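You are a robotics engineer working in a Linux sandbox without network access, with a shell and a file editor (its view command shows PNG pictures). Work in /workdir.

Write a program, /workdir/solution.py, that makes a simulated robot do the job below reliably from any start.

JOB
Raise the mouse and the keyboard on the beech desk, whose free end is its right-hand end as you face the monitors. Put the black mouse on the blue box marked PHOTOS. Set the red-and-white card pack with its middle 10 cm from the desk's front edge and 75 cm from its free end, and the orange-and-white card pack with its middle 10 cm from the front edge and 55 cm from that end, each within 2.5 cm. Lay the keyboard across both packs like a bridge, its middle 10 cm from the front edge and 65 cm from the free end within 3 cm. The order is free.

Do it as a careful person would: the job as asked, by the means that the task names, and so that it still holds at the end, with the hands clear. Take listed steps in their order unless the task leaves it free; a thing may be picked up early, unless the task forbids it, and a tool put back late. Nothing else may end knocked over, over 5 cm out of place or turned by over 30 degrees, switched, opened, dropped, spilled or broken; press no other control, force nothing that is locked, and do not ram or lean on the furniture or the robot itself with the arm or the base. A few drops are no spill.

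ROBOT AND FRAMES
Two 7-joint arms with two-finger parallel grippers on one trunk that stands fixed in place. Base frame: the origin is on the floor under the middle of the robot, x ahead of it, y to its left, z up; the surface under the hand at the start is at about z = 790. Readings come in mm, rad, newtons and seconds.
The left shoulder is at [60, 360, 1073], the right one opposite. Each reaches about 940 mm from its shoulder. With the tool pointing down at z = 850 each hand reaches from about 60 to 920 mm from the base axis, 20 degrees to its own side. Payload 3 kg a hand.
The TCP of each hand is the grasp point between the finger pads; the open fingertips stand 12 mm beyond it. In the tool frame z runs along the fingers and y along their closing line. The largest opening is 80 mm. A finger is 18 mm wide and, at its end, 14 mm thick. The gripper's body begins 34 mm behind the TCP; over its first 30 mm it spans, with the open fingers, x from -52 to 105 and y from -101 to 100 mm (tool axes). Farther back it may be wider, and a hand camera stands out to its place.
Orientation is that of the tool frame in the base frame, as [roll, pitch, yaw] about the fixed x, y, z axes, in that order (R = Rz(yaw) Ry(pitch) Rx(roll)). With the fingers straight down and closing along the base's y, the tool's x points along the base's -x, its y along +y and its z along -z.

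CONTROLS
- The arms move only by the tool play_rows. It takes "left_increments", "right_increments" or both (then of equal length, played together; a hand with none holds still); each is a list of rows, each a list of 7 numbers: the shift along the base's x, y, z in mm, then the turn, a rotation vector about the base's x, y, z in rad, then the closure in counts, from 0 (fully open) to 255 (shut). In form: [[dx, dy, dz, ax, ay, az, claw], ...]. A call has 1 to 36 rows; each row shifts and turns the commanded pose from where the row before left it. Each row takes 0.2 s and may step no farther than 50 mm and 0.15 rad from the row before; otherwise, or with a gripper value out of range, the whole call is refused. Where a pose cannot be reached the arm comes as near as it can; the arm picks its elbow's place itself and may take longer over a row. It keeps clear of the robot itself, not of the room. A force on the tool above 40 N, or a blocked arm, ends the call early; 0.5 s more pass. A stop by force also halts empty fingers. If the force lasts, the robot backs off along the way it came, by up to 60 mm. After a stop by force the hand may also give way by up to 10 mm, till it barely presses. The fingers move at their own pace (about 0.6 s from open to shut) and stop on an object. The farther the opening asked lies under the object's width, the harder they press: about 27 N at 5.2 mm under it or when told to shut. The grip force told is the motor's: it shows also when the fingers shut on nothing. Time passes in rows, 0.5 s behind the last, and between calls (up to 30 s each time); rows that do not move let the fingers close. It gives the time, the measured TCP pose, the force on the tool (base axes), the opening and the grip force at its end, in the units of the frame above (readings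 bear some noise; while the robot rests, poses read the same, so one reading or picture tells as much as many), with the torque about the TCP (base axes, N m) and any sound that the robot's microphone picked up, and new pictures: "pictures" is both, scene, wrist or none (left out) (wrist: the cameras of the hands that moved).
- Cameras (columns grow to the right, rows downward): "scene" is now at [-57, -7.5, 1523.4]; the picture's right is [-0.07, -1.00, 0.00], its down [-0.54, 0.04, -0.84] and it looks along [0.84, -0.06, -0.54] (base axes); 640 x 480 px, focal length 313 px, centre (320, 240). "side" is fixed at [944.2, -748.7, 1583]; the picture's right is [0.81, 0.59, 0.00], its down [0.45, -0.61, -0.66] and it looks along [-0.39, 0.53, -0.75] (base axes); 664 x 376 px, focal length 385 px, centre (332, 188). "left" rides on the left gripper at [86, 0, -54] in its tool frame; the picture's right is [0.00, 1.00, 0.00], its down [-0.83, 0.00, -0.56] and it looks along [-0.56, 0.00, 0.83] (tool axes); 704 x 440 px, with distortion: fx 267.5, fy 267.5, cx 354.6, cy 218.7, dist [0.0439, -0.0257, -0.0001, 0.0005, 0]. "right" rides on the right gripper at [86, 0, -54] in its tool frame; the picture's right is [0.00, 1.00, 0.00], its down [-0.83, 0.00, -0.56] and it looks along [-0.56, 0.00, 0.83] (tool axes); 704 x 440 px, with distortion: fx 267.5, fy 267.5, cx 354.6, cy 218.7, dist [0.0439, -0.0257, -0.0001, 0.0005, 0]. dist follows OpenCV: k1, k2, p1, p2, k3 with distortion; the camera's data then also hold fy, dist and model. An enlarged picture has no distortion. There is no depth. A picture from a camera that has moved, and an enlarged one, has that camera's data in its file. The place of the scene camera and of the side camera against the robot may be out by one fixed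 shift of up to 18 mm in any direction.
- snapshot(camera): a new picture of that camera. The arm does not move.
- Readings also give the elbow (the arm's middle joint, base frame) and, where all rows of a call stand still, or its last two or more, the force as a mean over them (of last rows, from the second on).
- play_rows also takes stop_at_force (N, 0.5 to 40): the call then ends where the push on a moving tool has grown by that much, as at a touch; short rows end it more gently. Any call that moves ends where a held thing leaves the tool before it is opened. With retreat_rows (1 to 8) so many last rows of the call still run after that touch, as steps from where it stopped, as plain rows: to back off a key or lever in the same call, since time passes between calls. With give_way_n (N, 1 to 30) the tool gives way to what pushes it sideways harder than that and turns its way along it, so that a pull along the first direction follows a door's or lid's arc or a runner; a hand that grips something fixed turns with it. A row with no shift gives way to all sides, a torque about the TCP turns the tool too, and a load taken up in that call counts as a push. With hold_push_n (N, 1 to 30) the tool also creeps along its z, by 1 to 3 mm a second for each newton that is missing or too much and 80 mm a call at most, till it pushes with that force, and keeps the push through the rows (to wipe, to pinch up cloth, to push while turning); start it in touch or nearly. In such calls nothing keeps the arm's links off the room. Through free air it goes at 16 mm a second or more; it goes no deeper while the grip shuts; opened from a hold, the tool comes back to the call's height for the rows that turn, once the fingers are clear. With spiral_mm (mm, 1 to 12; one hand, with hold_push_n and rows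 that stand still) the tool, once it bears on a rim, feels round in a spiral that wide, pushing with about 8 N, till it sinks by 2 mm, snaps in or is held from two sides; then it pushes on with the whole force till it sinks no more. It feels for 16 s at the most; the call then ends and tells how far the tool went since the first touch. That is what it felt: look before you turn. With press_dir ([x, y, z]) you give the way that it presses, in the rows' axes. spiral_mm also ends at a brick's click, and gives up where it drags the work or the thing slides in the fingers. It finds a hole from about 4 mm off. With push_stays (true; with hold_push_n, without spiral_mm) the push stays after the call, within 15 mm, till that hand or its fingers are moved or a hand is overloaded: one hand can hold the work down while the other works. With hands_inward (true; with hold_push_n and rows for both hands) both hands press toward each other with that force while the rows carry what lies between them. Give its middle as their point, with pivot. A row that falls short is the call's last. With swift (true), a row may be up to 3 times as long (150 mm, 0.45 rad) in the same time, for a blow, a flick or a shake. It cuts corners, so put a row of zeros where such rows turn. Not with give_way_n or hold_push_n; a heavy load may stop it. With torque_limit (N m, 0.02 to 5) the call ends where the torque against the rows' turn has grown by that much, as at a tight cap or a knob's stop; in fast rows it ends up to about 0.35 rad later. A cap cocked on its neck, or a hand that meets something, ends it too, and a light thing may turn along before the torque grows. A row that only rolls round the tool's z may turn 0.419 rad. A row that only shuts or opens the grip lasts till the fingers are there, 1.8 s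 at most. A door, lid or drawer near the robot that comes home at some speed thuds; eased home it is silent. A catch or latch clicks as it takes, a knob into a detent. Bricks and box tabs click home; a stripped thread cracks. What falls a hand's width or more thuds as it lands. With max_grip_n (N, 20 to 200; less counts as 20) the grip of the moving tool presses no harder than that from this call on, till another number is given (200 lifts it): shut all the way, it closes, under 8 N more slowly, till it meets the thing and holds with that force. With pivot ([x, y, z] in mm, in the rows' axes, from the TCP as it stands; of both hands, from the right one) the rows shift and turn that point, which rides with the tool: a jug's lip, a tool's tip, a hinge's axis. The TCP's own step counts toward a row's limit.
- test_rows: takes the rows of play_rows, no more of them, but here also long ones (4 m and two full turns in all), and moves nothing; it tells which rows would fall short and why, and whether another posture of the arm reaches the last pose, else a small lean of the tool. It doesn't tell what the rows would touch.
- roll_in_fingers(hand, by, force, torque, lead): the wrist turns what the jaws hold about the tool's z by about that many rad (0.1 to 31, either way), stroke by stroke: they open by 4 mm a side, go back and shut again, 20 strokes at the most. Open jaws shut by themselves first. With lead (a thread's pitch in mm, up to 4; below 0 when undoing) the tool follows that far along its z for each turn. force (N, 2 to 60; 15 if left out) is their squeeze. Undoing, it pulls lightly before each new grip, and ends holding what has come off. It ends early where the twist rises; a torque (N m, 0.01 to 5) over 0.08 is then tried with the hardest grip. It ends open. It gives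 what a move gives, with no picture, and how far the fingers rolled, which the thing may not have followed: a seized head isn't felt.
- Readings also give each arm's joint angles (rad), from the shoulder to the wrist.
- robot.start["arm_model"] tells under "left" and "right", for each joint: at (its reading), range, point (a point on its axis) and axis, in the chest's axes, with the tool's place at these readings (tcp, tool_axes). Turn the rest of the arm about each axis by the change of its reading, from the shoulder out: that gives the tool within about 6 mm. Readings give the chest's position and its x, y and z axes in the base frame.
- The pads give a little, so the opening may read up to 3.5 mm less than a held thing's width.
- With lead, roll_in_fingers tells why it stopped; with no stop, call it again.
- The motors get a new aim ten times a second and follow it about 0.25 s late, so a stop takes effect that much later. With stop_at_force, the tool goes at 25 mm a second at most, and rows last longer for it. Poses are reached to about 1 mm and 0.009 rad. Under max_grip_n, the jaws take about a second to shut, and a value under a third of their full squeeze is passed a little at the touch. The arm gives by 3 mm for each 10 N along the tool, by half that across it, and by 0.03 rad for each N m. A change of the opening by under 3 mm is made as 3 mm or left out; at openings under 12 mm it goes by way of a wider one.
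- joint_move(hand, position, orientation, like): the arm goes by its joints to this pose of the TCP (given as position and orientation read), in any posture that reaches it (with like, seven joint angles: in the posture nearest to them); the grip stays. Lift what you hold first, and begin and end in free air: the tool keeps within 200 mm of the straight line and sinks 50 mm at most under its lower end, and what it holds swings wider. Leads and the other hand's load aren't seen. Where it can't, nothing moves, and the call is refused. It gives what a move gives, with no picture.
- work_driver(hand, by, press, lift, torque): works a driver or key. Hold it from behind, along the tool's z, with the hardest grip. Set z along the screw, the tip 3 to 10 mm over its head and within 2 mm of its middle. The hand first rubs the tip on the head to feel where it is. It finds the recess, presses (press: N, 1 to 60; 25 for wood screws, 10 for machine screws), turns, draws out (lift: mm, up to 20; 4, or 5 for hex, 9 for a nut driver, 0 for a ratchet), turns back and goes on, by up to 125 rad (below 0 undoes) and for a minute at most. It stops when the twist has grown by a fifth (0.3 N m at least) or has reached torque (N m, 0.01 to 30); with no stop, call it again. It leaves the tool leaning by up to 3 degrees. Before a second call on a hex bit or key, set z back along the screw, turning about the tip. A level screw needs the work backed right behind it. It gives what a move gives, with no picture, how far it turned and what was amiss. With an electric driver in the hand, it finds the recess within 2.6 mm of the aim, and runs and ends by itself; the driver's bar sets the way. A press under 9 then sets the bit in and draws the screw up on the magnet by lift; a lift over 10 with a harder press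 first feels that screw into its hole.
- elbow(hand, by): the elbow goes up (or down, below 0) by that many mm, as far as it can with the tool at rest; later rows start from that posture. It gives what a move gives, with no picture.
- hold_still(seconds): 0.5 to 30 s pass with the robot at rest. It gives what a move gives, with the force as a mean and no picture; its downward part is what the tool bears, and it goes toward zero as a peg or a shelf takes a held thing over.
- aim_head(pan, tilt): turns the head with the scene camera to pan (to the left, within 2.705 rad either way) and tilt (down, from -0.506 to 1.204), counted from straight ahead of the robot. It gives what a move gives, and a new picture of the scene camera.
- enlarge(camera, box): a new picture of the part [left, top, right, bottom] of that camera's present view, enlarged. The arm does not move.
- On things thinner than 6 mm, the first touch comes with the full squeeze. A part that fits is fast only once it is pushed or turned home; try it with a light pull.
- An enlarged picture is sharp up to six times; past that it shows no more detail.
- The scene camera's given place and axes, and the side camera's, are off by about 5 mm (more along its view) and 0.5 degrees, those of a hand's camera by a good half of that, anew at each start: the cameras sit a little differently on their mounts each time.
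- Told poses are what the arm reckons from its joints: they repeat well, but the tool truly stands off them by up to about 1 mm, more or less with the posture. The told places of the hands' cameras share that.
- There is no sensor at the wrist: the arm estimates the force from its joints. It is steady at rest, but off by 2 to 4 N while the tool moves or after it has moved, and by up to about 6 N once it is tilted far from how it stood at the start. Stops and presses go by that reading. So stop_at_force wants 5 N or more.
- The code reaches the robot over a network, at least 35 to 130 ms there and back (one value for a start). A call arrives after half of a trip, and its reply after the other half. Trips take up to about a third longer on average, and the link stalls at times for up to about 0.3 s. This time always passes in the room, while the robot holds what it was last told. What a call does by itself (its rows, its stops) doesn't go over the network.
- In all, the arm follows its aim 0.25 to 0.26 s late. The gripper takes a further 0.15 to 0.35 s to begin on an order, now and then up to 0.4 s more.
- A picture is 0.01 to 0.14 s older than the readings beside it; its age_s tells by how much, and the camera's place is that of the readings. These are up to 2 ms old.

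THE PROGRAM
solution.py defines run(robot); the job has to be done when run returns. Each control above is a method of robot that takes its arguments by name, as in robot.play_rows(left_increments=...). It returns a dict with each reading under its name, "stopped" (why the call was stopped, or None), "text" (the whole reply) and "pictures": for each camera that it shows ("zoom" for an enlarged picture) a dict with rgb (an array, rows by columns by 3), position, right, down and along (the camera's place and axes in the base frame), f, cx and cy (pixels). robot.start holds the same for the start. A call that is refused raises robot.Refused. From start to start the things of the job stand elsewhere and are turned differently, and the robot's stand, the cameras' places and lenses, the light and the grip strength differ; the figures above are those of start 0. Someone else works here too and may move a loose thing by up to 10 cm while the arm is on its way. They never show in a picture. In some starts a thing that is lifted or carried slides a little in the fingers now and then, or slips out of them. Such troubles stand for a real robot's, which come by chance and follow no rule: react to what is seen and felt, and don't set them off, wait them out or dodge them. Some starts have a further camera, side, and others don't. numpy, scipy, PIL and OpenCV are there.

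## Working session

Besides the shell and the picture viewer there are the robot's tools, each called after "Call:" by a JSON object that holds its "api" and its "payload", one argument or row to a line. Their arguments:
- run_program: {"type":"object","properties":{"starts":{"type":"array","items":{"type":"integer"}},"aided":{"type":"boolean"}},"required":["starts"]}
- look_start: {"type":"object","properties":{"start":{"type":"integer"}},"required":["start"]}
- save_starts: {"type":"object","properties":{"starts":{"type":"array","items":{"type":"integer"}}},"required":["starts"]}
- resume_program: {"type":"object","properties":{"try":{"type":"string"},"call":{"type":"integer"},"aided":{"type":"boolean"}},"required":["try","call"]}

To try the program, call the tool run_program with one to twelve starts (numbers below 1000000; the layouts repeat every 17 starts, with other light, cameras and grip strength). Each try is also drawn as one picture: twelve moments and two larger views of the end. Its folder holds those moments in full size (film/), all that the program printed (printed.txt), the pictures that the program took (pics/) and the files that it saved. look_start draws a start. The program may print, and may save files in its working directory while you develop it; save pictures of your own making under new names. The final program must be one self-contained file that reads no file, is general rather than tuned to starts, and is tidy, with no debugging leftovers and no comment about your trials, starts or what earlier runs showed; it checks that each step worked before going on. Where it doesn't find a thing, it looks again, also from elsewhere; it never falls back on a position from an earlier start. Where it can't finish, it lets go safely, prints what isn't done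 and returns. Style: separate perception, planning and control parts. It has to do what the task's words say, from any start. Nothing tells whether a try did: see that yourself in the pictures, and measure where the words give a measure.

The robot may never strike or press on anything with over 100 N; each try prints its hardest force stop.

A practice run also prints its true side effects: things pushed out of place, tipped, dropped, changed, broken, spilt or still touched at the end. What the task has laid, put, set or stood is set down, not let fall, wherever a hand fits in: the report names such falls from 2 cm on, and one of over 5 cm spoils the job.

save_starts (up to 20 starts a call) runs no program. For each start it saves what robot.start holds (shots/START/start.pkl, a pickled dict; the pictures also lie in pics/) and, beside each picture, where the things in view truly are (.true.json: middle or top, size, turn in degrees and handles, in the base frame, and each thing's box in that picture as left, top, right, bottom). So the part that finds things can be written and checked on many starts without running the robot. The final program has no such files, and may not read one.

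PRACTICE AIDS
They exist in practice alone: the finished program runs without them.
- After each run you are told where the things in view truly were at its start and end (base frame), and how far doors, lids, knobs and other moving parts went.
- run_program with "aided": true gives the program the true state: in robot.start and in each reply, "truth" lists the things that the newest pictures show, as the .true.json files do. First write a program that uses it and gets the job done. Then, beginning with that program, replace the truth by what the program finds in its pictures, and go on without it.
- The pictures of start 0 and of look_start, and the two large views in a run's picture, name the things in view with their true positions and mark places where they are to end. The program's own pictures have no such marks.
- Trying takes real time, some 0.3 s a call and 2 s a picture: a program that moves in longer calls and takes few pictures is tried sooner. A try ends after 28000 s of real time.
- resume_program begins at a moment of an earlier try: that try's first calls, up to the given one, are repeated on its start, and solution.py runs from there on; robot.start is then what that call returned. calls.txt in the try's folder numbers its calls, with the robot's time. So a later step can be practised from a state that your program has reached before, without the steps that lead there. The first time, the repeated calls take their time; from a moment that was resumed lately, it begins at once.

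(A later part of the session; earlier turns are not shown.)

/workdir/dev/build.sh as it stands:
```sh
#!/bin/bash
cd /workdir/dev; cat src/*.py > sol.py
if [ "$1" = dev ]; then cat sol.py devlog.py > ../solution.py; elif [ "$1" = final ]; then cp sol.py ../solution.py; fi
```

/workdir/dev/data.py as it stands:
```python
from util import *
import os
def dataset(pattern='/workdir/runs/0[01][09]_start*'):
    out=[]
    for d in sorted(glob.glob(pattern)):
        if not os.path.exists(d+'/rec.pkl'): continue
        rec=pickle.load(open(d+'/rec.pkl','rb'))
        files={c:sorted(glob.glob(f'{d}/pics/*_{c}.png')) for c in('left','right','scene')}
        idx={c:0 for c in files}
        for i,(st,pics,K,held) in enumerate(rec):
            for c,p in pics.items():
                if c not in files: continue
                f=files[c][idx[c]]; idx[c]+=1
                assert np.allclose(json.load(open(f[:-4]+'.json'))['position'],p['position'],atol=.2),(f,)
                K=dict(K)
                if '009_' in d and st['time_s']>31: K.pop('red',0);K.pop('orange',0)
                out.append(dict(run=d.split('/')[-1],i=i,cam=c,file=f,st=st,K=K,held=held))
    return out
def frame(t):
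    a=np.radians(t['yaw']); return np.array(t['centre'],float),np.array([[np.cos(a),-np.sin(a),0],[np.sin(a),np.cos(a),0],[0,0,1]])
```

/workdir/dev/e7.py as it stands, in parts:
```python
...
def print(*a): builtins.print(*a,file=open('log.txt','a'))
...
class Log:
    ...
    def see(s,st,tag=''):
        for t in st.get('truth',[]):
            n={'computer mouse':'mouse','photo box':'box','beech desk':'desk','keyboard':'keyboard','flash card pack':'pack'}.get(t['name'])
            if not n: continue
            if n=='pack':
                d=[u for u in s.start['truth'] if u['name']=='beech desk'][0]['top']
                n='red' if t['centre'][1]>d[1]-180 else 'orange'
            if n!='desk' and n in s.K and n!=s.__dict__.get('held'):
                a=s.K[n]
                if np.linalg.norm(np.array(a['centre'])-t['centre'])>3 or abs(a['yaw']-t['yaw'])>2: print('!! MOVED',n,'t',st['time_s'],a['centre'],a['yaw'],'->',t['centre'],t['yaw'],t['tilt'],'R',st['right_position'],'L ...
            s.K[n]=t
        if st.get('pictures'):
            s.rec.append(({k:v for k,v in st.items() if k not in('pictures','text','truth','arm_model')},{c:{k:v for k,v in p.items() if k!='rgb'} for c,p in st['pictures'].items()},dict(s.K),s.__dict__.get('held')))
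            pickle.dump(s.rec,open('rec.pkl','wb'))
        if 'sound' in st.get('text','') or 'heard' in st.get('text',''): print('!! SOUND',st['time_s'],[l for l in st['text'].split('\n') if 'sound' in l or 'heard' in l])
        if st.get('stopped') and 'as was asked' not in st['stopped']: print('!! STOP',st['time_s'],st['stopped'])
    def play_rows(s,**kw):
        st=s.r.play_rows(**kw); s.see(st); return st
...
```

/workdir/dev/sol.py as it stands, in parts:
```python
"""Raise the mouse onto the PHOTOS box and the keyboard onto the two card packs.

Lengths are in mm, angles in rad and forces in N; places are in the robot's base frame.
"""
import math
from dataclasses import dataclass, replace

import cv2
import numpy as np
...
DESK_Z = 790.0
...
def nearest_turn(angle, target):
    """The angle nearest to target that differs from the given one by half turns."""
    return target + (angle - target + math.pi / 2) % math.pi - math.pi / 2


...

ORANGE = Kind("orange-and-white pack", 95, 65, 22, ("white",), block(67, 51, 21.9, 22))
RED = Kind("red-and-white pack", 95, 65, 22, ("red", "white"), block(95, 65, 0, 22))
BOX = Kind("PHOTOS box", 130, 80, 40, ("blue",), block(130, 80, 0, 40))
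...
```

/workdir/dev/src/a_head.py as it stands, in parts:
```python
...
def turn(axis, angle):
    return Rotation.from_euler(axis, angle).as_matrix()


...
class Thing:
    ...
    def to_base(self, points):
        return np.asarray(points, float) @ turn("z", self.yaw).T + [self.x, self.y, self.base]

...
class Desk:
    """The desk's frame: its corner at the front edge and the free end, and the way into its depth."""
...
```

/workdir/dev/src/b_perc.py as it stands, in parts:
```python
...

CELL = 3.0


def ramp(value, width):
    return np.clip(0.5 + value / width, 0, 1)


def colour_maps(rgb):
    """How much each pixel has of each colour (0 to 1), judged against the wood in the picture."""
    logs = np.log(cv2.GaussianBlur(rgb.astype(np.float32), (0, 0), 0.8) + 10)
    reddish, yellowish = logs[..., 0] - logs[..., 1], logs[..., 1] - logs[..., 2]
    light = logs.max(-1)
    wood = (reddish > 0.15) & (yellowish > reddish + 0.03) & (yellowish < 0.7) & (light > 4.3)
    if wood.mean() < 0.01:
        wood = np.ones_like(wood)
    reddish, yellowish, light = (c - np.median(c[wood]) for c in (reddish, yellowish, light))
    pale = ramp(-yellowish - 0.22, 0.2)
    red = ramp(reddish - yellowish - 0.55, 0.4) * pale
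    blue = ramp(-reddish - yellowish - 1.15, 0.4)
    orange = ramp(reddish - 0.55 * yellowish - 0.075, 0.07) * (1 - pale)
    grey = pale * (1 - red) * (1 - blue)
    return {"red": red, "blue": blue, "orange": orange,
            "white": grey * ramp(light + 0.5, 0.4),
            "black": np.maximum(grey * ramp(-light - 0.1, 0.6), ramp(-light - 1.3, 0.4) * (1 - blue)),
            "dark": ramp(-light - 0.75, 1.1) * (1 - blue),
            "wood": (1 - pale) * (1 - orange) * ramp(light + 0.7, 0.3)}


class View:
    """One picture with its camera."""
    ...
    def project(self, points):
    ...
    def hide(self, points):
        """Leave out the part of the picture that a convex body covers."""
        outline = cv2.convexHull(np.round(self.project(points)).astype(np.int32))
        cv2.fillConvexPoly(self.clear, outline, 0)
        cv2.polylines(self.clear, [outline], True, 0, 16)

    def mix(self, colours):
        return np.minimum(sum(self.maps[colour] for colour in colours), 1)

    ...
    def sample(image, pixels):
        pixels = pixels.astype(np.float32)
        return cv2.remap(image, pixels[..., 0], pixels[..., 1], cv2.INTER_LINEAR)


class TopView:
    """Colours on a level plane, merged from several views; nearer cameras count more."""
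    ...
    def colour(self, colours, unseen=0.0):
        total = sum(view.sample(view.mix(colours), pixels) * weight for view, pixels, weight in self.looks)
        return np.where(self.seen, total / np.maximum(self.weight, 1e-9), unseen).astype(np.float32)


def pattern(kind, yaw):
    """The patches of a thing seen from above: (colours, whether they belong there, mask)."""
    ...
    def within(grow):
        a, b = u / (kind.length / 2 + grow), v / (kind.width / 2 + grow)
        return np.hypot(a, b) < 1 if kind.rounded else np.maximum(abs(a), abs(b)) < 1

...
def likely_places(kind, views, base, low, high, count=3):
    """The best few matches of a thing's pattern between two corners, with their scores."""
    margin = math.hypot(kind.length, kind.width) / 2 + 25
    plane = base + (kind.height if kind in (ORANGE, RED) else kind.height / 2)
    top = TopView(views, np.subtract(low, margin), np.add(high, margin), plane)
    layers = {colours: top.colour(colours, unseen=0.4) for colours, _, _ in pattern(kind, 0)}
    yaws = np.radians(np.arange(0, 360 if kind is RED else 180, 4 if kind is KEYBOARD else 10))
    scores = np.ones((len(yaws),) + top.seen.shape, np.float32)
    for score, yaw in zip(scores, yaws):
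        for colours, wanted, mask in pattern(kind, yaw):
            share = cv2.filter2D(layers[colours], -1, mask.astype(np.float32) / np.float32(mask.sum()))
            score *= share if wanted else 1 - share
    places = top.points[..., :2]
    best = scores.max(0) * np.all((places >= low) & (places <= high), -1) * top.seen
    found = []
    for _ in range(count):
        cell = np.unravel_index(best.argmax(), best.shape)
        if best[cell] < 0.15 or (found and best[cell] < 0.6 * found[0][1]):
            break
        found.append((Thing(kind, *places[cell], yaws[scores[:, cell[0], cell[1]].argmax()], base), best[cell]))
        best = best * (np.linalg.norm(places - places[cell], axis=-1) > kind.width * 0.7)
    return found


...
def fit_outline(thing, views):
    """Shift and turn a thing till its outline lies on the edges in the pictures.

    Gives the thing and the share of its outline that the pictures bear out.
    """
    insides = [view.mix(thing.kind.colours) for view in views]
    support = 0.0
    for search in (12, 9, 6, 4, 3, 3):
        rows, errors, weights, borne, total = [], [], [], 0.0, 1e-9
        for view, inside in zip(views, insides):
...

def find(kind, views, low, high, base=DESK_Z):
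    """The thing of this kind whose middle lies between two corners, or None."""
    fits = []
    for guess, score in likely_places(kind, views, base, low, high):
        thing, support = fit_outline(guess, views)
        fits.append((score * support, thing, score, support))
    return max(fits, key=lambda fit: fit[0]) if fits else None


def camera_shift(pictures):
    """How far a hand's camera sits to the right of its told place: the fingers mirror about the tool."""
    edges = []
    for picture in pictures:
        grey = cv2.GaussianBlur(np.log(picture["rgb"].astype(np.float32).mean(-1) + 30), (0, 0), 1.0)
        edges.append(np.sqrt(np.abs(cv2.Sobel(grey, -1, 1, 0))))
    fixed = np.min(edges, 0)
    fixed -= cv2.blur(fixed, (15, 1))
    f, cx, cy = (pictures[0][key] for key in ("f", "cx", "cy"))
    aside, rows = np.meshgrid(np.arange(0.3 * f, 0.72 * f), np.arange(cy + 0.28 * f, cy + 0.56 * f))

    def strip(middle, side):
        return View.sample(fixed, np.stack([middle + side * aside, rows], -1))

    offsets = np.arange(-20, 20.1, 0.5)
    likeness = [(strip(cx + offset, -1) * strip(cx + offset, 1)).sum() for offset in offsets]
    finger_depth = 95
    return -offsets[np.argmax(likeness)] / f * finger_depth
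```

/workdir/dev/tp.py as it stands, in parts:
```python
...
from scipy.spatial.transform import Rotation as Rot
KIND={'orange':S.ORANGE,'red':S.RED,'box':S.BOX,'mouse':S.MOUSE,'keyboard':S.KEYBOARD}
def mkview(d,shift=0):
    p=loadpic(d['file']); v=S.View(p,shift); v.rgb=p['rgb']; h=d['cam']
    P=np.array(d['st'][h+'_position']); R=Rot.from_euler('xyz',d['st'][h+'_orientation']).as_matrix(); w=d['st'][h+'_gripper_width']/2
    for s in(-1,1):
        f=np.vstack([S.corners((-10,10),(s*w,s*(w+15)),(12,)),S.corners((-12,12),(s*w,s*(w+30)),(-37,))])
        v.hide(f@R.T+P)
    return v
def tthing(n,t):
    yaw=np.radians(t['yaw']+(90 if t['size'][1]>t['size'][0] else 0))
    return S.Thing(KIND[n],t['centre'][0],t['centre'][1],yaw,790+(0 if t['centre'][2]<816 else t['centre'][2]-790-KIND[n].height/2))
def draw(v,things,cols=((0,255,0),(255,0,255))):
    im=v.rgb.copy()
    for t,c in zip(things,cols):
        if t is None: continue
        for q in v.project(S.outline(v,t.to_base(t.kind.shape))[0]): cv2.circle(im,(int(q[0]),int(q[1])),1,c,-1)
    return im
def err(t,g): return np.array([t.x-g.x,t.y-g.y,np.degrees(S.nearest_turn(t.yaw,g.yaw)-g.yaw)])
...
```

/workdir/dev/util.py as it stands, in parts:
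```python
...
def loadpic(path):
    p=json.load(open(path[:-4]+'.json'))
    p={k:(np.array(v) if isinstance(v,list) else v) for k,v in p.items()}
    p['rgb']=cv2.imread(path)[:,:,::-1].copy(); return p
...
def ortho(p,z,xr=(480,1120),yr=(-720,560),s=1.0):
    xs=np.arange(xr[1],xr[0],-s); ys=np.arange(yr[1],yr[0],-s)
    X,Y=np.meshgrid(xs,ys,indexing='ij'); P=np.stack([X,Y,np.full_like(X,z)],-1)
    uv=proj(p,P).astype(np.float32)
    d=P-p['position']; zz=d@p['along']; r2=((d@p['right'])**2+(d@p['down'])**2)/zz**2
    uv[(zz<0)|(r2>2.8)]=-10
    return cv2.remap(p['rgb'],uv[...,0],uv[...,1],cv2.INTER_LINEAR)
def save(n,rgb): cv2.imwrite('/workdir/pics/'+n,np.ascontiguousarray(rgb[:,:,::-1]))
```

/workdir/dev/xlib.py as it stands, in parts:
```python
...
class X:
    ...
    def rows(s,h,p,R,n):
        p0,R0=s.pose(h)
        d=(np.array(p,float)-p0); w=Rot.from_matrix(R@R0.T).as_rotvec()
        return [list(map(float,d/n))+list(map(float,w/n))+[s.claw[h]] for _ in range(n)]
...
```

```bash
cd /workdir/dev; python3 - <<'E'
b=open('src/b_perc.py').read()
b+='''
def find_desk(views):
    """The desk's corner, from the long rising edge of its wood and from where that edge ends."""
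    top = TopView(views, (250, -1100), (1000, 700), DESK_Z)
    wood = top.colour(("wood",), unseen=np.nan)
    depths, alongs = np.arange(280, 800, 1.5), np.arange(-1050, 650, CELL)

    def turned(yaw):
        grid = np.stack(np.meshgrid(depths, alongs, indexing="ij"), -1) @ turn("z", yaw)[:2, :2].T
        cells = ((grid - top.low) / CELL).astype(np.float32)
        return cv2.remap(wood, cells[..., 1], cells[..., 0], cv2.INTER_LINEAR, borderValue=np.nan)

    def rise(image, axis, span):
        steps = sum(np.roll(image, -k, axis) - np.roll(image, k, axis) for k in range(1, span + 1))
        return np.nan_to_num(steps / span)

    def straightness(yaw):
        return rise(turned(yaw), 0, 3).sum(1).max()

    yaw = max(np.radians(np.arange(-20, 21)), key=straightness)
    yaw = max(yaw + np.radians(np.arange(-0.8, 0.9, 0.2)), key=straightness)
    image = turned(yaw)
    row = rise(image, 0, 3).sum(1).argmax()
    edge = rise(image, 0, 8)[row]
    ending = np.cumsum((edge - 0.3)[::-1])[::-1].argmax()
    across = rise(image[row + 5:row + 130], 1, 3).mean(0) * (np.abs(alongs - alongs[ending]) < 40)
    if edge.sum() * CELL < 400 or across.max() < 0.3:
        return None
    x, y, _ = turn("z", yaw) @ [depths[row], alongs[across.argmax()], 0]
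    return Desk(x, y, yaw)

'''
b=b.replace('ramp(light + 0.7, 0.3)}','ramp(light + 0.6, 0.5)}')
open('src/b_perc.py','w').write(b)
E
./build.sh; cat > t4.py <<'E'
from tp import *
D=dataset(); rows={}
for run in sorted({d['run'] for d in D}):
    ds=[d for d in D if d['run']==run and d['cam']!='scene']
    sh={h:S.camera_shift([loadpic(d['file']) for d in ds if d['i']<=1 and d['cam']==h]) for h in('left','right')}
    out=[]
    for i in sorted({d['i'] for d in ds}):
        dd=[d for d in ds if d['i']==i]; K=dd[0]['K']; st=dd[0]['st']
        if i==0: continue
        fx,fy=K['desk']['top'][0]-350,K['desk']['top'][1]-830
        def T(tag,n,reach=110,hide=False):
            vs=[mkview(d,sh[d['cam']]) for d in dd]; g=tthing(n,K[n])
            if hide:
                m=tthing('mouse',K['mouse']); vs[0].hide(m.to_base(m.kind.shape))
            r=S.find(KIND[n],vs,g.xy-reach,g.xy+reach,g.base)
            e=[np.nan]*5 if r is None else [*err(r[1],g),*r[2:]]
            rows.setdefault(tag,[]).append(e)
        if len(dd)==2 and st['right_position'][2]>1090:
            t0=time.time(); k=S.find_desk([mkview(d,sh[d['cam']]) for d in dd]); out.append('desk(%d) %.1f %.1f %.1f'%(fx,k.x-fx,k.y-fy,np.degrees(k.yaw)) if k else 'none')
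            for n in(KIND if i==1 else('keyboard','box','mouse')): T(('survey ' if i==1 else 'end ')+n,n)
        elif len(dd)==2 and not dd[0]['held']: T('kb z%d'%round(st['right_position'][2],-2),'keyboard')
        elif len(dd)==2 and st['right_position'][2]>900: T('kb after','keyboard')
        elif dd[0]['held']=='mouse':
            far=np.linalg.norm(np.array(st['right_position'][:2])-K['box']['centre'][:2])>80
            if st['right_position'][2]>900: T('mouse on box','mouse'); T('box under mouse','box')
            elif not far: T('box, holding','box',hide=True)
    print(run[4:],out)
np.set_printoptions(precision=2,suppress=True,linewidth=150)
for k,v in rows.items(): v=np.array(v); print(k,len(v),'nan',np.isnan(v[:,0]).sum(),'mean',np.nanmean(v,0)[:3],'sd',np.nanstd(v,0)[:3],'max',np.nanmax(abs(v),0)[:3],'min',np.nanmin(v,0)[3:])
E
python3 t4.py
```

```text
start2 ['desk(560) 2.9 2.9 0.6', 'desk(560) 2.9 2.9 0.6']
start3 ['desk(510) -1.6 6.8 0.2', 'desk(510) -1.6 6.8 0.2']
start4 ['desk(510) -2.0 6.0 -0.0', 'desk(510) -2.0 6.0 -0.0']
start7 ['desk(560) 1.3 8.8 0.6', 'desk(560) -0.9 9.9 0.4']
start1 ['desk(510) 1.0 12.0 -0.0']
start10 ['desk(510) -0.5 8.0 -0.0', 'desk(510) -0.5 8.0 -0.0']
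start5 ['desk(510) -5.0 8.0 -0.0']
start6 ['desk(510) -4.6 6.8 0.2', 'desk(510) -6.5 8.0 -0.0']
start8 ['desk(510) -3.5 6.0 -0.0', 'desk(510) -3.5 6.0 -0.0']
start9 ['desk(510) -2.0 6.0 -0.0', 'desk(510) -2.0 9.0 -0.0']
survey orange 10 nan 0 mean [ 0.44 -0.08  0.08] sd [2.26 1.14 0.16] max [5.62 2.17 0.26] min [0.62 0.91]
survey red 10 nan 0 mean [-0.2  -0.94 -0.14] sd [2.33 1.21 0.24] max [4.06 3.04 0.63] min [0.52 0.98]
survey box 10 nan 0 mean [ 1.45 -1.8   0.63] sd [2.39 2.03 0.82] max [4.54 5.51 2.55] min [0.62 0.64]
survey mouse 10 nan 0 mean [ 1.45 -0.31 -1.06] sd [3.42 1.16 0.78] max [9.62 1.74 2.16] min [0.74 0.74]
survey keyboard 10 nan 0 mean [0.41 0.12 0.57] sd [2.4  1.07 0.29] max [5.66 1.75 1.  ] min [0.68 0.74]
box, holding 10 nan 0 mean [-11.61  16.77 -40.36] sd [22.15 51.02 45.44] max [48.64 99.03 89.78] min [0.34 0.24]
mouse on box 10 nan 0 mean [-0.04  0.66 -0.1 ] sd [1.58 1.54 0.81] max [3.14 4.45 2.28] min [0.72 0.89]
box under mouse 10 nan 0 mean [ -8.64  27.82 -35.67] sd [31.24 31.67 43.4 ] max [79.93 70.97 89.88] min [0.24 0.24]
kb z900 8 nan 0 mean [ 1.87 -2.16 -0.35] sd [1.64 0.54 0.86] max [4.33 2.92 1.75] min [0.73 0.36]
kb z800 8 nan 0 mean [ 88.26 -65.44 -37.62] sd [35.5  57.34 33.54] max [115.98 124.13  76.67] min [0.32 0.06]
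kb after 8 nan 0 mean [-0.28  3.23 -0.11] sd [2.94 4.28 0.82] max [7.3  7.54 1.94] min [0.79 0.37]
end keyboard 8 nan 0 mean [-8.27 -1.06  0.33] sd [2.87 1.07 0.43] max [11.87  2.71  0.99] min [0.9  0.43]
end box 8 nan 0 mean [ 5.88 -3.69  1.12] sd [3.92 1.61 1.62] max [12.49  6.42  3.79] min [0.34 0.46]
end mouse 8 nan 0 mean [-0.04 -0.09  1.  ] sd [2.26 0.97 2.03] max [4.76 1.8  6.  ] min [0.63 0.76]
```

```bash
cd /workdir/dev; cat > t5.py <<'E'
from tp import *
D=dataset(); ims=[]
for d in D:
    if d['cam']=='right' and d['held']=='mouse' and d['st']['right_position'][2]<900 and np.linalg.norm(np.array(d['st']['right_position'][:2])-d['K']['box']['centre'][:2])<80 and len(ims)<4:
        v=mkview(d); m=tthing('mouse',d['K']['mouse']); v.hide(m.to_base(m.kind.shape)); g=tthing('box',d['K']['box'])
        t,s=S.fit_outline(g,[v]); print(err(t,g).round(1),s); ims.append(cv2.resize(draw(v,[g,t]),None,fx=.7,fy=.7))
e=[]
for r in('010_start1','009_start3'):
    d=[d for d in D if d['run']==r and d['i']==1 and d['cam']=='right'][0]; fx,fy=d['K']['desk']['top'][0]-350,d['K']['desk']['top'][1]-830
    o=ortho(loadpic(d['file']),790,(fx-30,fx+124),(fy-60,fy+186),0.5); o[248,::6]=(0,255,0); o[::6,372]=(0,255,0); e.append(cv2.resize(o,ims[0].shape[1::-1]))
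save('m.png',np.vstack([np.hstack(ims[:2]),np.hstack(ims[2:4]),np.hstack(e)]))
E
python3 t5.py
```

```text
[0.4 4.1 0.4] 0.9873868771328634
[ 1.7 -2.4  0. ] 0.9766491431368204
[ 1.  -0.6  0.7] 0.9817729684032322
[-1.3 -4.7 -1.8] 0.9586355923378717
```

View /workdir/pics/m.png

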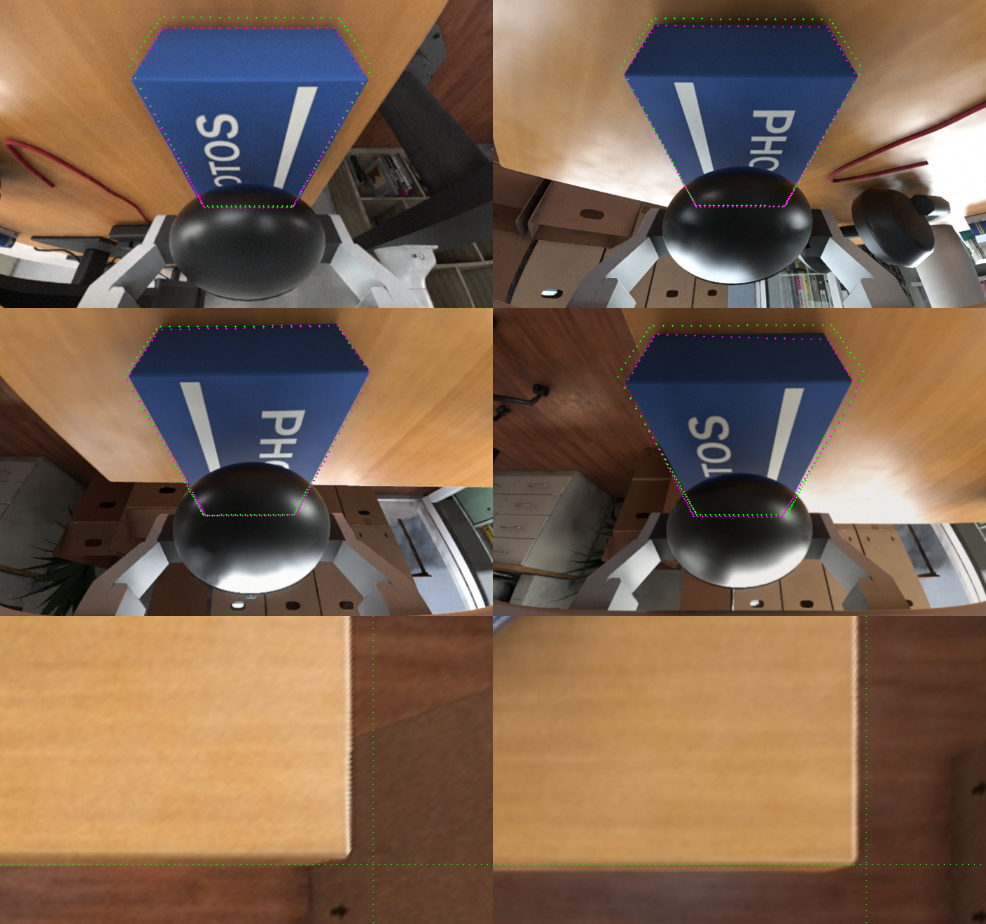

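```bash
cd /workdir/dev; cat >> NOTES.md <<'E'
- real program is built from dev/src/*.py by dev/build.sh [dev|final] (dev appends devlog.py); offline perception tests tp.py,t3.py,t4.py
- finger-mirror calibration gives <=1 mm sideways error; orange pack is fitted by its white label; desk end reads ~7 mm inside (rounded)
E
cat > src/a_head.py <<'E'
"""Raise the mouse onto the PHOTOS box and the keyboard onto the two card packs.

The robot surveys the desk with both hand cameras, picks the next thing that is not yet in its
place, moves it and surveys again, until everything is in place. Packs and mouse are gripped
with one hand; the keyboard is clamped end to end between the backs of both hands' fingers.

Lengths are in mm, angles in rad and forces in N; places are in the robot's base frame.
"""
import math
from collections import Counter
from dataclasses import dataclass, replace
from itertools import product

import cv2
import numpy as np
from scipy.spatial.transform import Rotation

DESK_Z = 790.0
HANDS = ("left", "right")
SIDE = {"left": 1, "right": -1}


class Setback(Exception):
    """A step did not go as planned."""


# ---------------------------------------------------------------------------------------------
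# Geometry and the things of the job
# ---------------------------------------------------------------------------------------------

def turn(axis, angle):
    return Rotation.from_euler(axis, angle).as_matrix()


def nearest_turn(angle, target):
    """The angle nearest to target that differs from the given one by half turns."""
    return target + (angle - target + math.pi / 2) % math.pi - math.pi / 2


def lattice(xs, ys, zs):
    return np.array(list(product(xs, ys, zs)), float)


def block(length, width, low, high):
    return lattice((-length / 2, length / 2), (-width / 2, width / 2), (low, high))


def egg(length, width, height):
    around, up = np.meshgrid(np.linspace(0, 2 * math.pi, 48), np.linspace(-1.5, 1.5, 25))
    ball = np.stack([np.cos(around) * np.cos(up), np.sin(around) * np.cos(up), np.sin(up) + 1], -1)
    return ball.reshape(-1, 3) * [length / 2, width / 2, height / 2]


@dataclass(frozen=True, eq=False)
class Kind:
    """A kind of thing. Its own x runs along its length, its z up from its underside."""
    name: str
    length: float
    width: float
    height: float
    colours: tuple      # of the part whose outline shows best
    shape: np.ndarray   # points that span that part


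ORANGE = Kind("orange-and-white pack", 95, 65, 22, ("white",), block(67, 51, 21.9, 22))
RED = Kind("red-and-white pack", 95, 65, 22, ("red", "white"), block(95, 65, 0, 22))
BOX = Kind("PHOTOS box", 130, 80, 40, ("blue",), block(130, 80, 0, 40))
MOUSE = Kind("mouse", 112, 66, 40, ("black",), egg(112, 66, 40))
KEYBOARD = Kind("keyboard", 430, 135, 24, ("dark",),
                np.vstack([block(428, 133, 3, 23), block(390, 135, 3, 29)]))
PACKS = (ORANGE, RED)
KEY_TOP = 37


@dataclass(frozen=True)
class Thing:
    """A thing at a place: its middle, the way of its length and the height of its underside."""
    kind: Kind
    x: float
    y: float
    yaw: float
    base: float = DESK_Z

    @property
    def xy(self):
        return np.array([self.x, self.y])

    @property
    def top(self):
        return self.base + self.kind.height

    @property
    def raised(self):
        return self.base > DESK_Z + 1

    def to_base(self, points):
        return np.asarray(points, float) @ turn("z", self.yaw).T + [self.x, self.y, self.base]

    def to_own(self, points):
        return (np.asarray(points, float) - [self.x, self.y, self.base]) @ turn("z", self.yaw)

    def distance(self, other):
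        return float(np.linalg.norm(self.xy - other.xy))

    def change(self, other):
        """How far its ends lie from those of the same thing at another place."""
        swing = abs(nearest_turn(other.yaw - self.yaw, 0)) * self.kind.length / 2
        return max(self.distance(other), swing)

    def covers(self, xy, margin=0.0):
        u, v, _ = self.to_own([*xy, 0])
        return abs(u) < self.kind.length / 2 + margin and abs(v) < self.kind.width / 2 + margin


@dataclass(frozen=True)
class Desk:
    """The desk's corner between its front edge and its free end, and the way into its depth."""
    x: float
    y: float
    yaw: float

    def point(self, depth, along):
        """The place so far from the front edge and so far from the free end."""
        return turn("z", self.yaw)[:2, :2] @ [depth, along] + [self.x, self.y]

    def measure(self, xy):
        return (np.asarray(xy, float) - [self.x, self.y]) @ turn("z", self.yaw)[:2, :2]


@dataclass(frozen=True, eq=False)
class Pose:
    """A place and the axes of a tool."""
    position: np.ndarray
    axes: np.ndarray

    def to_base(self, points):
        return np.asarray(points, float) @ self.axes.T + self.position

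    def shifted(self, shift):
        return Pose(self.position + shift, self.axes)

    def lifted(self, height):
        return self.shifted([0, 0, height])

    def backed(self, distance):
        return self.shifted(-distance * self.axes[:, 2])


def pointing_down(yaw=0.0, lean=0.0, roll=0.0):
    """Tool axes with the camera behind the fingers; lean tips them ahead, roll to the left."""
    return turn("z", yaw) @ turn("y", -lean) @ turn("x", roll) @ np.diag([-1.0, 1.0, -1.0])


def finger_points(opening, side):
    """The edges of one finger in tool axes."""
    profile = ((0, 12), (14, 12), (16, 0), (20, -12), (25, -25), (28, -36), (0, -36))
    return np.array([[x, side * (opening / 2 + y), z] for x in (-9, 0, 9) for y, z in profile])


def hand_points(opening):
    """The surfaces of a hand that face its work, in tool axes."""
    return np.vstack([finger_points(opening, -1), finger_points(opening, 1),
                      lattice((-20, 0, 20), np.linspace(-101, 101, 15), (-36,)),
                      lattice((-52, 40, 60, 80, 95, 110), (-18, 0, 18), (-50,))])

E
python3 - <<'E'
b=open('/workdir/dev/src/b_perc.py').read()
b=b.replace('if kind.rounded else','if kind is MOUSE else')
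b=b.replace('''    plane = base + (kind.height if kind in (ORANGE, RED) else kind.height / 2)
    top = TopView(views, np.subtract(low, margin), np.add(high, margin), plane)
    layers = {colours: top.colour(colours, unseen=0.4) for colours, _, _ in pattern(kind, 0)}
''','''    levels = {MOUSE: (0.5,), BOX: (0.1, 1.0), KEYBOARD: (0.3, 1.0)}.get(kind, (1.0,))
    slices = [TopView(views, np.subtract(low, margin), np.add(high, margin), base + level * kind.height)
              for level in levels]
    top = slices[-1]
    layers = {colours: np.min([cut.colour(colours, unseen=0.4) for cut in slices], 0)
              for colours, _, _ in pattern(kind, 0)}
''')
i=b.index('def find(kind'); j=b.index('def camera_shift')
b=b[:i]+'''def find(kind, views, low, high, base=DESK_Z):
    """The thing of this kind whose middle lies between two corners, or None."""
    best, best_merit = None, 0.0
    for guess, score in likely_places(kind, views, base, low, high):
        thing, support = fit_outline(guess, views)
        note("find", thing, score, support)
        if score >= LEAST_MATCH[kind] and support >= LEAST_SUPPORT[kind] and score * support > best_merit:
            best, best_merit = thing, score * support
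    return best


def find_near(thing, views, reach=130):
    return find(thing.kind, views, thing.xy - reach, thing.xy + reach, thing.base)


def follow(thing, views):
    """The thing as the pictures show it, if it is still about where it was; else None."""
    seen, support = fit_outline(thing, views)
    note("follow", seen, 1, support)
    return seen if support >= LEAST_SUPPORT[thing.kind] + 0.1 else None


'''+b[j:]
b=b.replace('CELL = 3.0\n','''CELL = 3.0
EDGE_ROUNDING = 7.0
LEAST_MATCH = {ORANGE: 0.35, RED: 0.3, BOX: 0.2, MOUSE: 0.45, KEYBOARD: 0.5}
LEAST_SUPPORT = {ORANGE: 0.6, RED: 0.6, BOX: 0.4, MOUSE: 0.55, KEYBOARD: 0.3}


def note(*a):
    pass
''')
b=b.replace('alongs[across.argmax()], 0]','alongs[across.argmax()] - EDGE_ROUNDING, 0]')
b+='''
def find_things(views, desk, before):
    """All things of the job that the views show; before tells what was seen or done last."""
    area = np.array([desk.point(depth, along) for depth in (0, 440) for along in (0, 1250)])
    low, high = area.min(0), area.max(0)
    things = {kind: find(kind, views, low, high) for kind in (KEYBOARD, BOX)}

    keyboard = things[KEYBOARD]
    for kind in PACKS:
        pack = before.get(kind)
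        if keyboard and pack and keyboard.covers(pack.xy, -10):
            things[kind] = pack
        else:
            things[kind] = find(kind, views, low, high)
    beneath = [pack for pack in (things[kind] for kind in PACKS) if keyboard and pack and keyboard.covers(pack.xy)]
    if len(beneath) == len(PACKS):
        things[KEYBOARD] = find_near(replace(keyboard, base=beneath[0].top), views, 40)

    box = things[BOX]
    mouse = box and find(MOUSE, views, box.xy - 60, box.xy + 60, box.top)
    if mouse and box.covers(mouse.xy):
        for view in views:
            view.hide(mouse.to_base(MOUSE.shape))
        things[BOX] = follow(box, views) or box
        things[MOUSE] = mouse
    else:
        things[MOUSE] = find(MOUSE, views, low, high)
    return {kind: thing for kind, thing in things.items() if thing}

'''
open('/workdir/dev/src/b_perc.py','w').write(b)
E
cat > src/c_plan.py <<'E'

# ---------------------------------------------------------------------------------------------
# Planning
# ---------------------------------------------------------------------------------------------

GOALS = {RED: (100, 750), ORANGE: (100, 550), KEYBOARD: (100, 650)}   # from front edge, from free end
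CLOSE_ENOUGH = {RED: 13, ORANGE: 13, KEYBOARD: 18, MOUSE: 18}
FULL_OPENING = 80
CARRY_HEIGHT = 12
OVERFLY_GAP = 7
OPEN_DEPTH = 215        # the desk is uncluttered up to so far from its front edge
CLAMP_ROLL = math.radians(10)
CLAMP_HEIGHT = 18       # of the tools over the keyboard's underside
CLAMP_REACH = 230       # from the keyboard's middle to a tool whose finger bears on its end
CLAMP_GAP = 13


def gaps(points, thing):
    """Level distance of points from a thing's footprint (below 0 inside), and height over its top."""
    own, kind = np.abs(thing.to_own(points)), thing.kind
    beyond = own[..., :2] - [kind.length / 2, kind.width / 2]
    if kind is MOUSE:
        radius = np.hypot(own[..., 0] / (kind.length / 2), own[..., 1] / (kind.width / 2))
        level = np.hypot(own[..., 0], own[..., 1]) * (1 - 1 / np.maximum(radius, 1e-6))
    else:
        level = np.linalg.norm(np.maximum(beyond, 0), axis=-1) + np.minimum(beyond.max(-1), 0)
    top = np.where(beyond[..., 0] < -12, thing.base + KEY_TOP, thing.top + 3) if kind is KEYBOARD else thing.top
    return level, points[..., 2] - top


def clearance(points, things):
    """The least distance of points from the things; below 0 where they enter one."""
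    least = math.inf
    for thing in things:
        level, above = gaps(points, thing)
        outside = np.hypot(np.maximum(level, 0), np.maximum(above, 0))
        least = min(least, np.where(outside > 0, outside, np.maximum(level, above)).min())
    return least


def underside(thing):
    kind = thing.kind
    points = lattice(np.linspace(-1, 1, 9), np.linspace(-1, 1, 7), (0,))
    if kind is MOUSE:
        points = points[np.hypot(points[:, 0], points[:, 1]) <= 1.05]
    return thing.to_base(points * [kind.length / 2, kind.width / 2, 0])


def others(things, kind):
    return [thing for thing in things.values() if thing.kind is not kind]


def goal_of(kind, desk, things):
    if kind is MOUSE:
        box = things[BOX]
        return Thing(MOUSE, box.x, box.y, box.yaw, box.top)
    base = DESK_Z + (RED.height if kind is KEYBOARD else 0)
    return Thing(kind, *desk.point(*GOALS[kind]), desk.yaw + math.pi / 2, base)


def in_place(kind, desk, things):
    if kind not in things or (kind is MOUSE and BOX not in things):
        return False
    thing, goal = things[kind], goal_of(kind, desk, things)
    off = thing.change(goal) if kind is KEYBOARD else thing.distance(goal)
    return thing.raised == goal.raised and off <= CLOSE_ENOUGH[kind]


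def hand_for(thing, desk):
    return "left" if desk.measure(thing.xy)[1] > GOALS[KEYBOARD][1] else "right"


@dataclass(frozen=True)
class Grip:
    """How a hand holds a thing across its width; the thing's yaw is then the hand's."""
    lean: float
    shift: float    # of the tool along the thing's length
    height: float   # of the tool over the thing's underside
    opening: float

    def pose(self, thing):
        return Pose(thing.to_base([self.shift, 0, self.height]), pointing_down(thing.yaw, self.lean))

    def held(self, kind, pose):
        """The thing in a hand that has this pose."""
        yaw = math.atan2(-pose.axes[0, 1], pose.axes[1, 1])
        x, y, base = pose.position - turn("z", yaw) @ [self.shift, 0, self.height]
        return Thing(kind, x, y, yaw, base)

    def room(self, thing, obstacles):
        """The least gap round the open hand on its way to or from the thing."""
        swept = [self.pose(thing).backed(back).to_base(hand_points(self.opening)) for back in (0, 15, 30)]
        return min(clearance(np.vstack(swept), obstacles), (self.opening - thing.kind.width) / 2 + 1)


def facings(thing, hand):
    """The thing with each yaw that the hand's wrist can take over it, the easier first."""
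    easiest = -SIDE[hand] * math.radians(25)
    yaw = nearest_turn(thing.yaw, easiest)
    yaws = [yaw] + [other for other in (yaw - math.pi, yaw + math.pi) if abs(other - easiest) < 2.1]
    return [replace(thing, yaw=yaw) for yaw in yaws]


def grip_choices(hand, thing, goal, obstacles):
    """Ways (grip, thing, goal) to take a thing and to let go of it at its goal, the best first."""
    if thing.kind is MOUSE:
        grips = product(np.radians([20, 10, 0]), (0, -8, 8), (20,), (80, 76))
    else:
        grips = product((0.0,), (0, -12, 12, -24, 24, -33, 33), (15,), (80, 75))
    choices = []
    for grip in (Grip(*values) for values in grips):
        starts = [(grip.room(place, obstacles), rank, place) for rank, place in enumerate(facings(thing, hand))]
        ends = [(grip.room(place, obstacles), rank, place) for rank, place in enumerate(facings(goal, hand))]
        for (room_a, rank_a, start), (room_b, rank_b, end) in product(starts, ends):
            room = min(room_a, room_b)
            awkward = rank_a + rank_b + abs(end.yaw - start.yaw) / 2 + abs(grip.shift) / 10 - 6 * grip.lean
            if room > 1:
                choices.append((min(room, 7) - awkward, grip, start, end))
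    return [choice[1:] for choice in sorted(choices, key=lambda choice: -choice[0])]


def carry_path(grip, start, end, desk, obstacles):
    """Tool poses that carry a thing as low as they safely can, ending just over its goal."""
    stops = [start]
    depth, along = desk.measure(start.xy)
    if depth > OPEN_DEPTH and start.distance(end) > 60:
        x, y = desk.point(OPEN_DEPTH, along)
        stops.append(replace(start, x=x, y=y))
    stops.append(end)
    places = [replace(start, base=DESK_Z)]
    for a, b in zip(stops, stops[1:]):
        count = math.ceil(max(a.distance(b) / 18, abs(b.yaw - a.yaw) / 0.1, 1))
        places += [Thing(a.kind, *values) for values in
                   np.linspace([a.x, a.y, a.yaw], [b.x, b.y, b.yaw], count + 1)[1:]]
    lifts = []
    for place in places:
        points = np.vstack([underside(place), grip.pose(place).to_base(hand_points(place.kind.width))])
        lift = CARRY_HEIGHT
        for level, above in (gaps(points, obstacle) for obstacle in obstacles):
            lift = max(lift, np.max(OVERFLY_GAP - above[level < 4 + 0.1 * place.distance(start)], initial=0))
        lifts.append(lift)
    path = []
    for i in range(len(places) - 1):
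        lift = max(lifts[max(i - 1, 0):i + 3])
        path += [grip.pose(places[i]).lifted(lift), grip.pose(places[i + 1]).lifted(lift)]
    return path


def clamp_poses(keyboard, gap):
    """Both tools at the keyboard's ends, their fingers leaning inward and so far off them."""
    yaw = nearest_turn(keyboard.yaw - math.pi / 2, 0)
    return {hand: Pose(replace(keyboard, yaw=yaw).to_base([0, SIDE[hand] * (CLAMP_REACH + gap), CLAMP_HEIGHT]),
                       pointing_down(yaw, roll=-SIDE[hand] * CLAMP_ROLL)) for hand in HANDS}


def clamp_room(keyboard, goal, obstacles):
    """The least gap round both hands as they take the keyboard to its goal and let go of it."""
    start, end = clamp_poses(keyboard, CLAMP_GAP), clamp_poses(goal, CLAMP_GAP)
    poses = list(start.values())
    for hand, share in product(HANDS, np.linspace(0, 1, 9)):
        shift = (start[hand].position - end[hand].position) * [share, share, 0]
        poses.append(end[hand].shifted(shift))
    return clearance(np.vstack([pose.to_base(hand_points(0)) for pose in poses]), obstacles)


def parking_place(desk, things, views):
    """A bare spot near the desk's free end where the mouse can wait, or None."""
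    def room(place):
        points = underside(place)
        bare = np.mean(np.max([view.sample(view.mix(("wood", "white")) * view.clear, view.project(points)[None])
                               for view in views], 0))
        return clearance(points, others(things, MOUSE)) if bare > 0.9 else 0

    places = [Thing(MOUSE, *desk.point(depth, along), desk.yaw)
              for depth, along in product(range(190, 80, -25), range(210, 70, -25))]
    best = max(places, key=lambda place: min(room(place), 70))
    return best if room(best) > 30 else None


def open_steps(desk, things, views):
    """The goals that can be worked toward now, in the order to try them."""
    todo = [kind for kind in (ORANGE, RED, MOUSE, KEYBOARD) if kind in things and not in_place(kind, desk, things)]
    keyboard = things.get(KEYBOARD)
    steps = [goal_of(kind, desk, things) for kind in PACKS
             if kind in todo and not (keyboard and keyboard.covers(things[kind].xy))]
    if MOUSE not in things or BOX not in things:
        return steps
    perch = goal_of(MOUSE, desk, things)
    if KEYBOARD not in todo:
        return steps + [perch] * (MOUSE in todo)
    bridge = goal_of(KEYBOARD, desk, things)
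    perch_in_way = clamp_room(keyboard, bridge, [perch]) < 10
    mouse_in_way = clamp_room(keyboard, bridge, [things[MOUSE]]) < (5 if things[MOUSE].raised else 10)
    if MOUSE in todo and not perch_in_way:
        steps.append(perch)
    if mouse_in_way and perch_in_way:
        steps.append(parking_place(desk, things, views))
    if not mouse_in_way and all(in_place(kind, desk, things) for kind in PACKS):
        steps.append(bridge)
    return [step for step in steps if step]

E
cat > src/d_ctrl.py <<'E'

# ---------------------------------------------------------------------------------------------
# Control
# ---------------------------------------------------------------------------------------------

MAX_ROWS = 36
SHUT = 255
GRIP_FORCE = 20
TOUCH_FORCE = 6
CLAMP_FORCE = 26
HOVER = 110             # from a grip back to where the hand looks at the thing
NEAR = 45               # and to where it takes a last look
LOOK_Z = 1100
TRAVEL_Z = 905


class Arms:
    """Moves the two hands and keeps the newest readings."""

    def __init__(self, robot):
        self.robot = robot
        self.reading = robot.start
        self.claw = {hand: 0 for hand in HANDS}
        self.camera_shift = {hand: 0.0 for hand in HANDS}

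    def pose(self, hand):
        return Pose(np.array(self.reading[f"{hand}_position"], float),
                    Rotation.from_euler("xyz", self.reading[f"{hand}_orientation"]).as_matrix())

    def opening(self, hand):
        return self.reading[f"{hand}_gripper_width"]

    def view(self, hand):
        """What the hand's camera shows now, without the hand's own fingers."""
        picture = (self.reading.get("pictures") or {}).get(hand)
        view = View(picture or self.robot.snapshot(camera=hand)["pictures"][hand], self.camera_shift[hand])
        for side in (-1, 1):
            view.hide(self.pose(hand).to_base(finger_points(self.opening(hand), side)))
        return view

    def rows(self, hand, path, step):
        rows, here = [], self.pose(hand)
        for pose in path:
            shift = pose.position - here.position
            swing = Rotation.from_matrix(pose.axes @ here.axes.T).as_rotvec()
            count = math.ceil(max(np.linalg.norm(shift) / step, np.linalg.norm(swing) / 0.12) - 1e-6)
            rows += [[*map(float, np.r_[shift, swing] / count), self.claw[hand]] for _ in range(count)]
            here = pose
        return rows

    def still(self, hand, count=1):
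        return [[0.0] * 6 + [self.claw[hand]]] * count

    def play(self, rows, **options):
        self.reading = self.robot.play_rows(**{f"{hand}_increments": rows[hand] for hand in rows}, **options)
        return self.reading["stopped"]

    def travel(self, paths, step=30, look=False, **options):
        """Take each hand through its poses; gives why that was stopped, or None."""
        rows = {hand: self.rows(hand, path, step) for hand, path in paths.items()}
        count = max(1, *map(len, rows.values()))
        rows = {hand: own + self.still(hand, count - len(own)) for hand, own in rows.items()}
        for first in range(0, count, MAX_ROWS):
            if look and first + MAX_ROWS >= count:
                options["pictures"] = "wrist"
            stopped = self.play({hand: own[first:first + MAX_ROWS] for hand, own in rows.items()}, **options)
            if stopped:
                return stopped
        return None

    def go(self, paths, **options):
        """Travel where nothing should be in the way."""
        stopped = self.travel(paths, **options)
        if stopped:
            raise Setback(f"a move was stopped: {stopped}")
        for hand, path in paths.items():
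            if np.linalg.norm(self.pose(hand).position - path[-1].position) > 8:
                raise Setback(f"the {hand} hand fell short")

    def feel(self, poses, step=5, slack=3.0):
        """Move gently till the hands touch something; gives how far they are from the poses."""
        left = math.inf
        for _ in range(3):
            stopped = self.travel({hand: [pose] for hand, pose in poses.items()}, step, stop_at_force=TOUCH_FORCE)
            before, left = left, max(np.linalg.norm(self.pose(hand).position - pose.position)
                                     for hand, pose in poses.items())
            if not stopped or left < slack or before - left < 3:
                break
        return left

    def reaches(self, hand, path):
        reply = self.robot.test_rows(**{f"{hand}_increments": self.rows(hand, path, 1e4)})
        return not any("short" in key for key in reply)

    def set_opening(self, hand, opening):
        """Takes effect with the hand's next rows."""
        self.claw[hand] = round(SHUT * (1 - opening / FULL_OPENING))

    def work_fingers(self, hand, opening):
        self.set_opening(hand, opening)
        self.play({hand: self.still(hand)}, max_grip_n=GRIP_FORCE)

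    def holds(self, hand, kind):
        return self.claw[hand] == SHUT and kind.width - 9 < self.opening(hand) < kind.width + 5

    def withdraw(self):
        """Back each hand off its work to a height where it is clear of everything."""
        paths = {}
        for hand in HANDS:
            pose = self.pose(hand)
            if pose.position[2] < TRAVEL_Z:
                paths[hand] = [pose.backed((TRAVEL_Z + 10 - pose.position[2]) / -pose.axes[2, 2])]
        if paths:
            self.travel(paths, step=20)


class OneHandMove:
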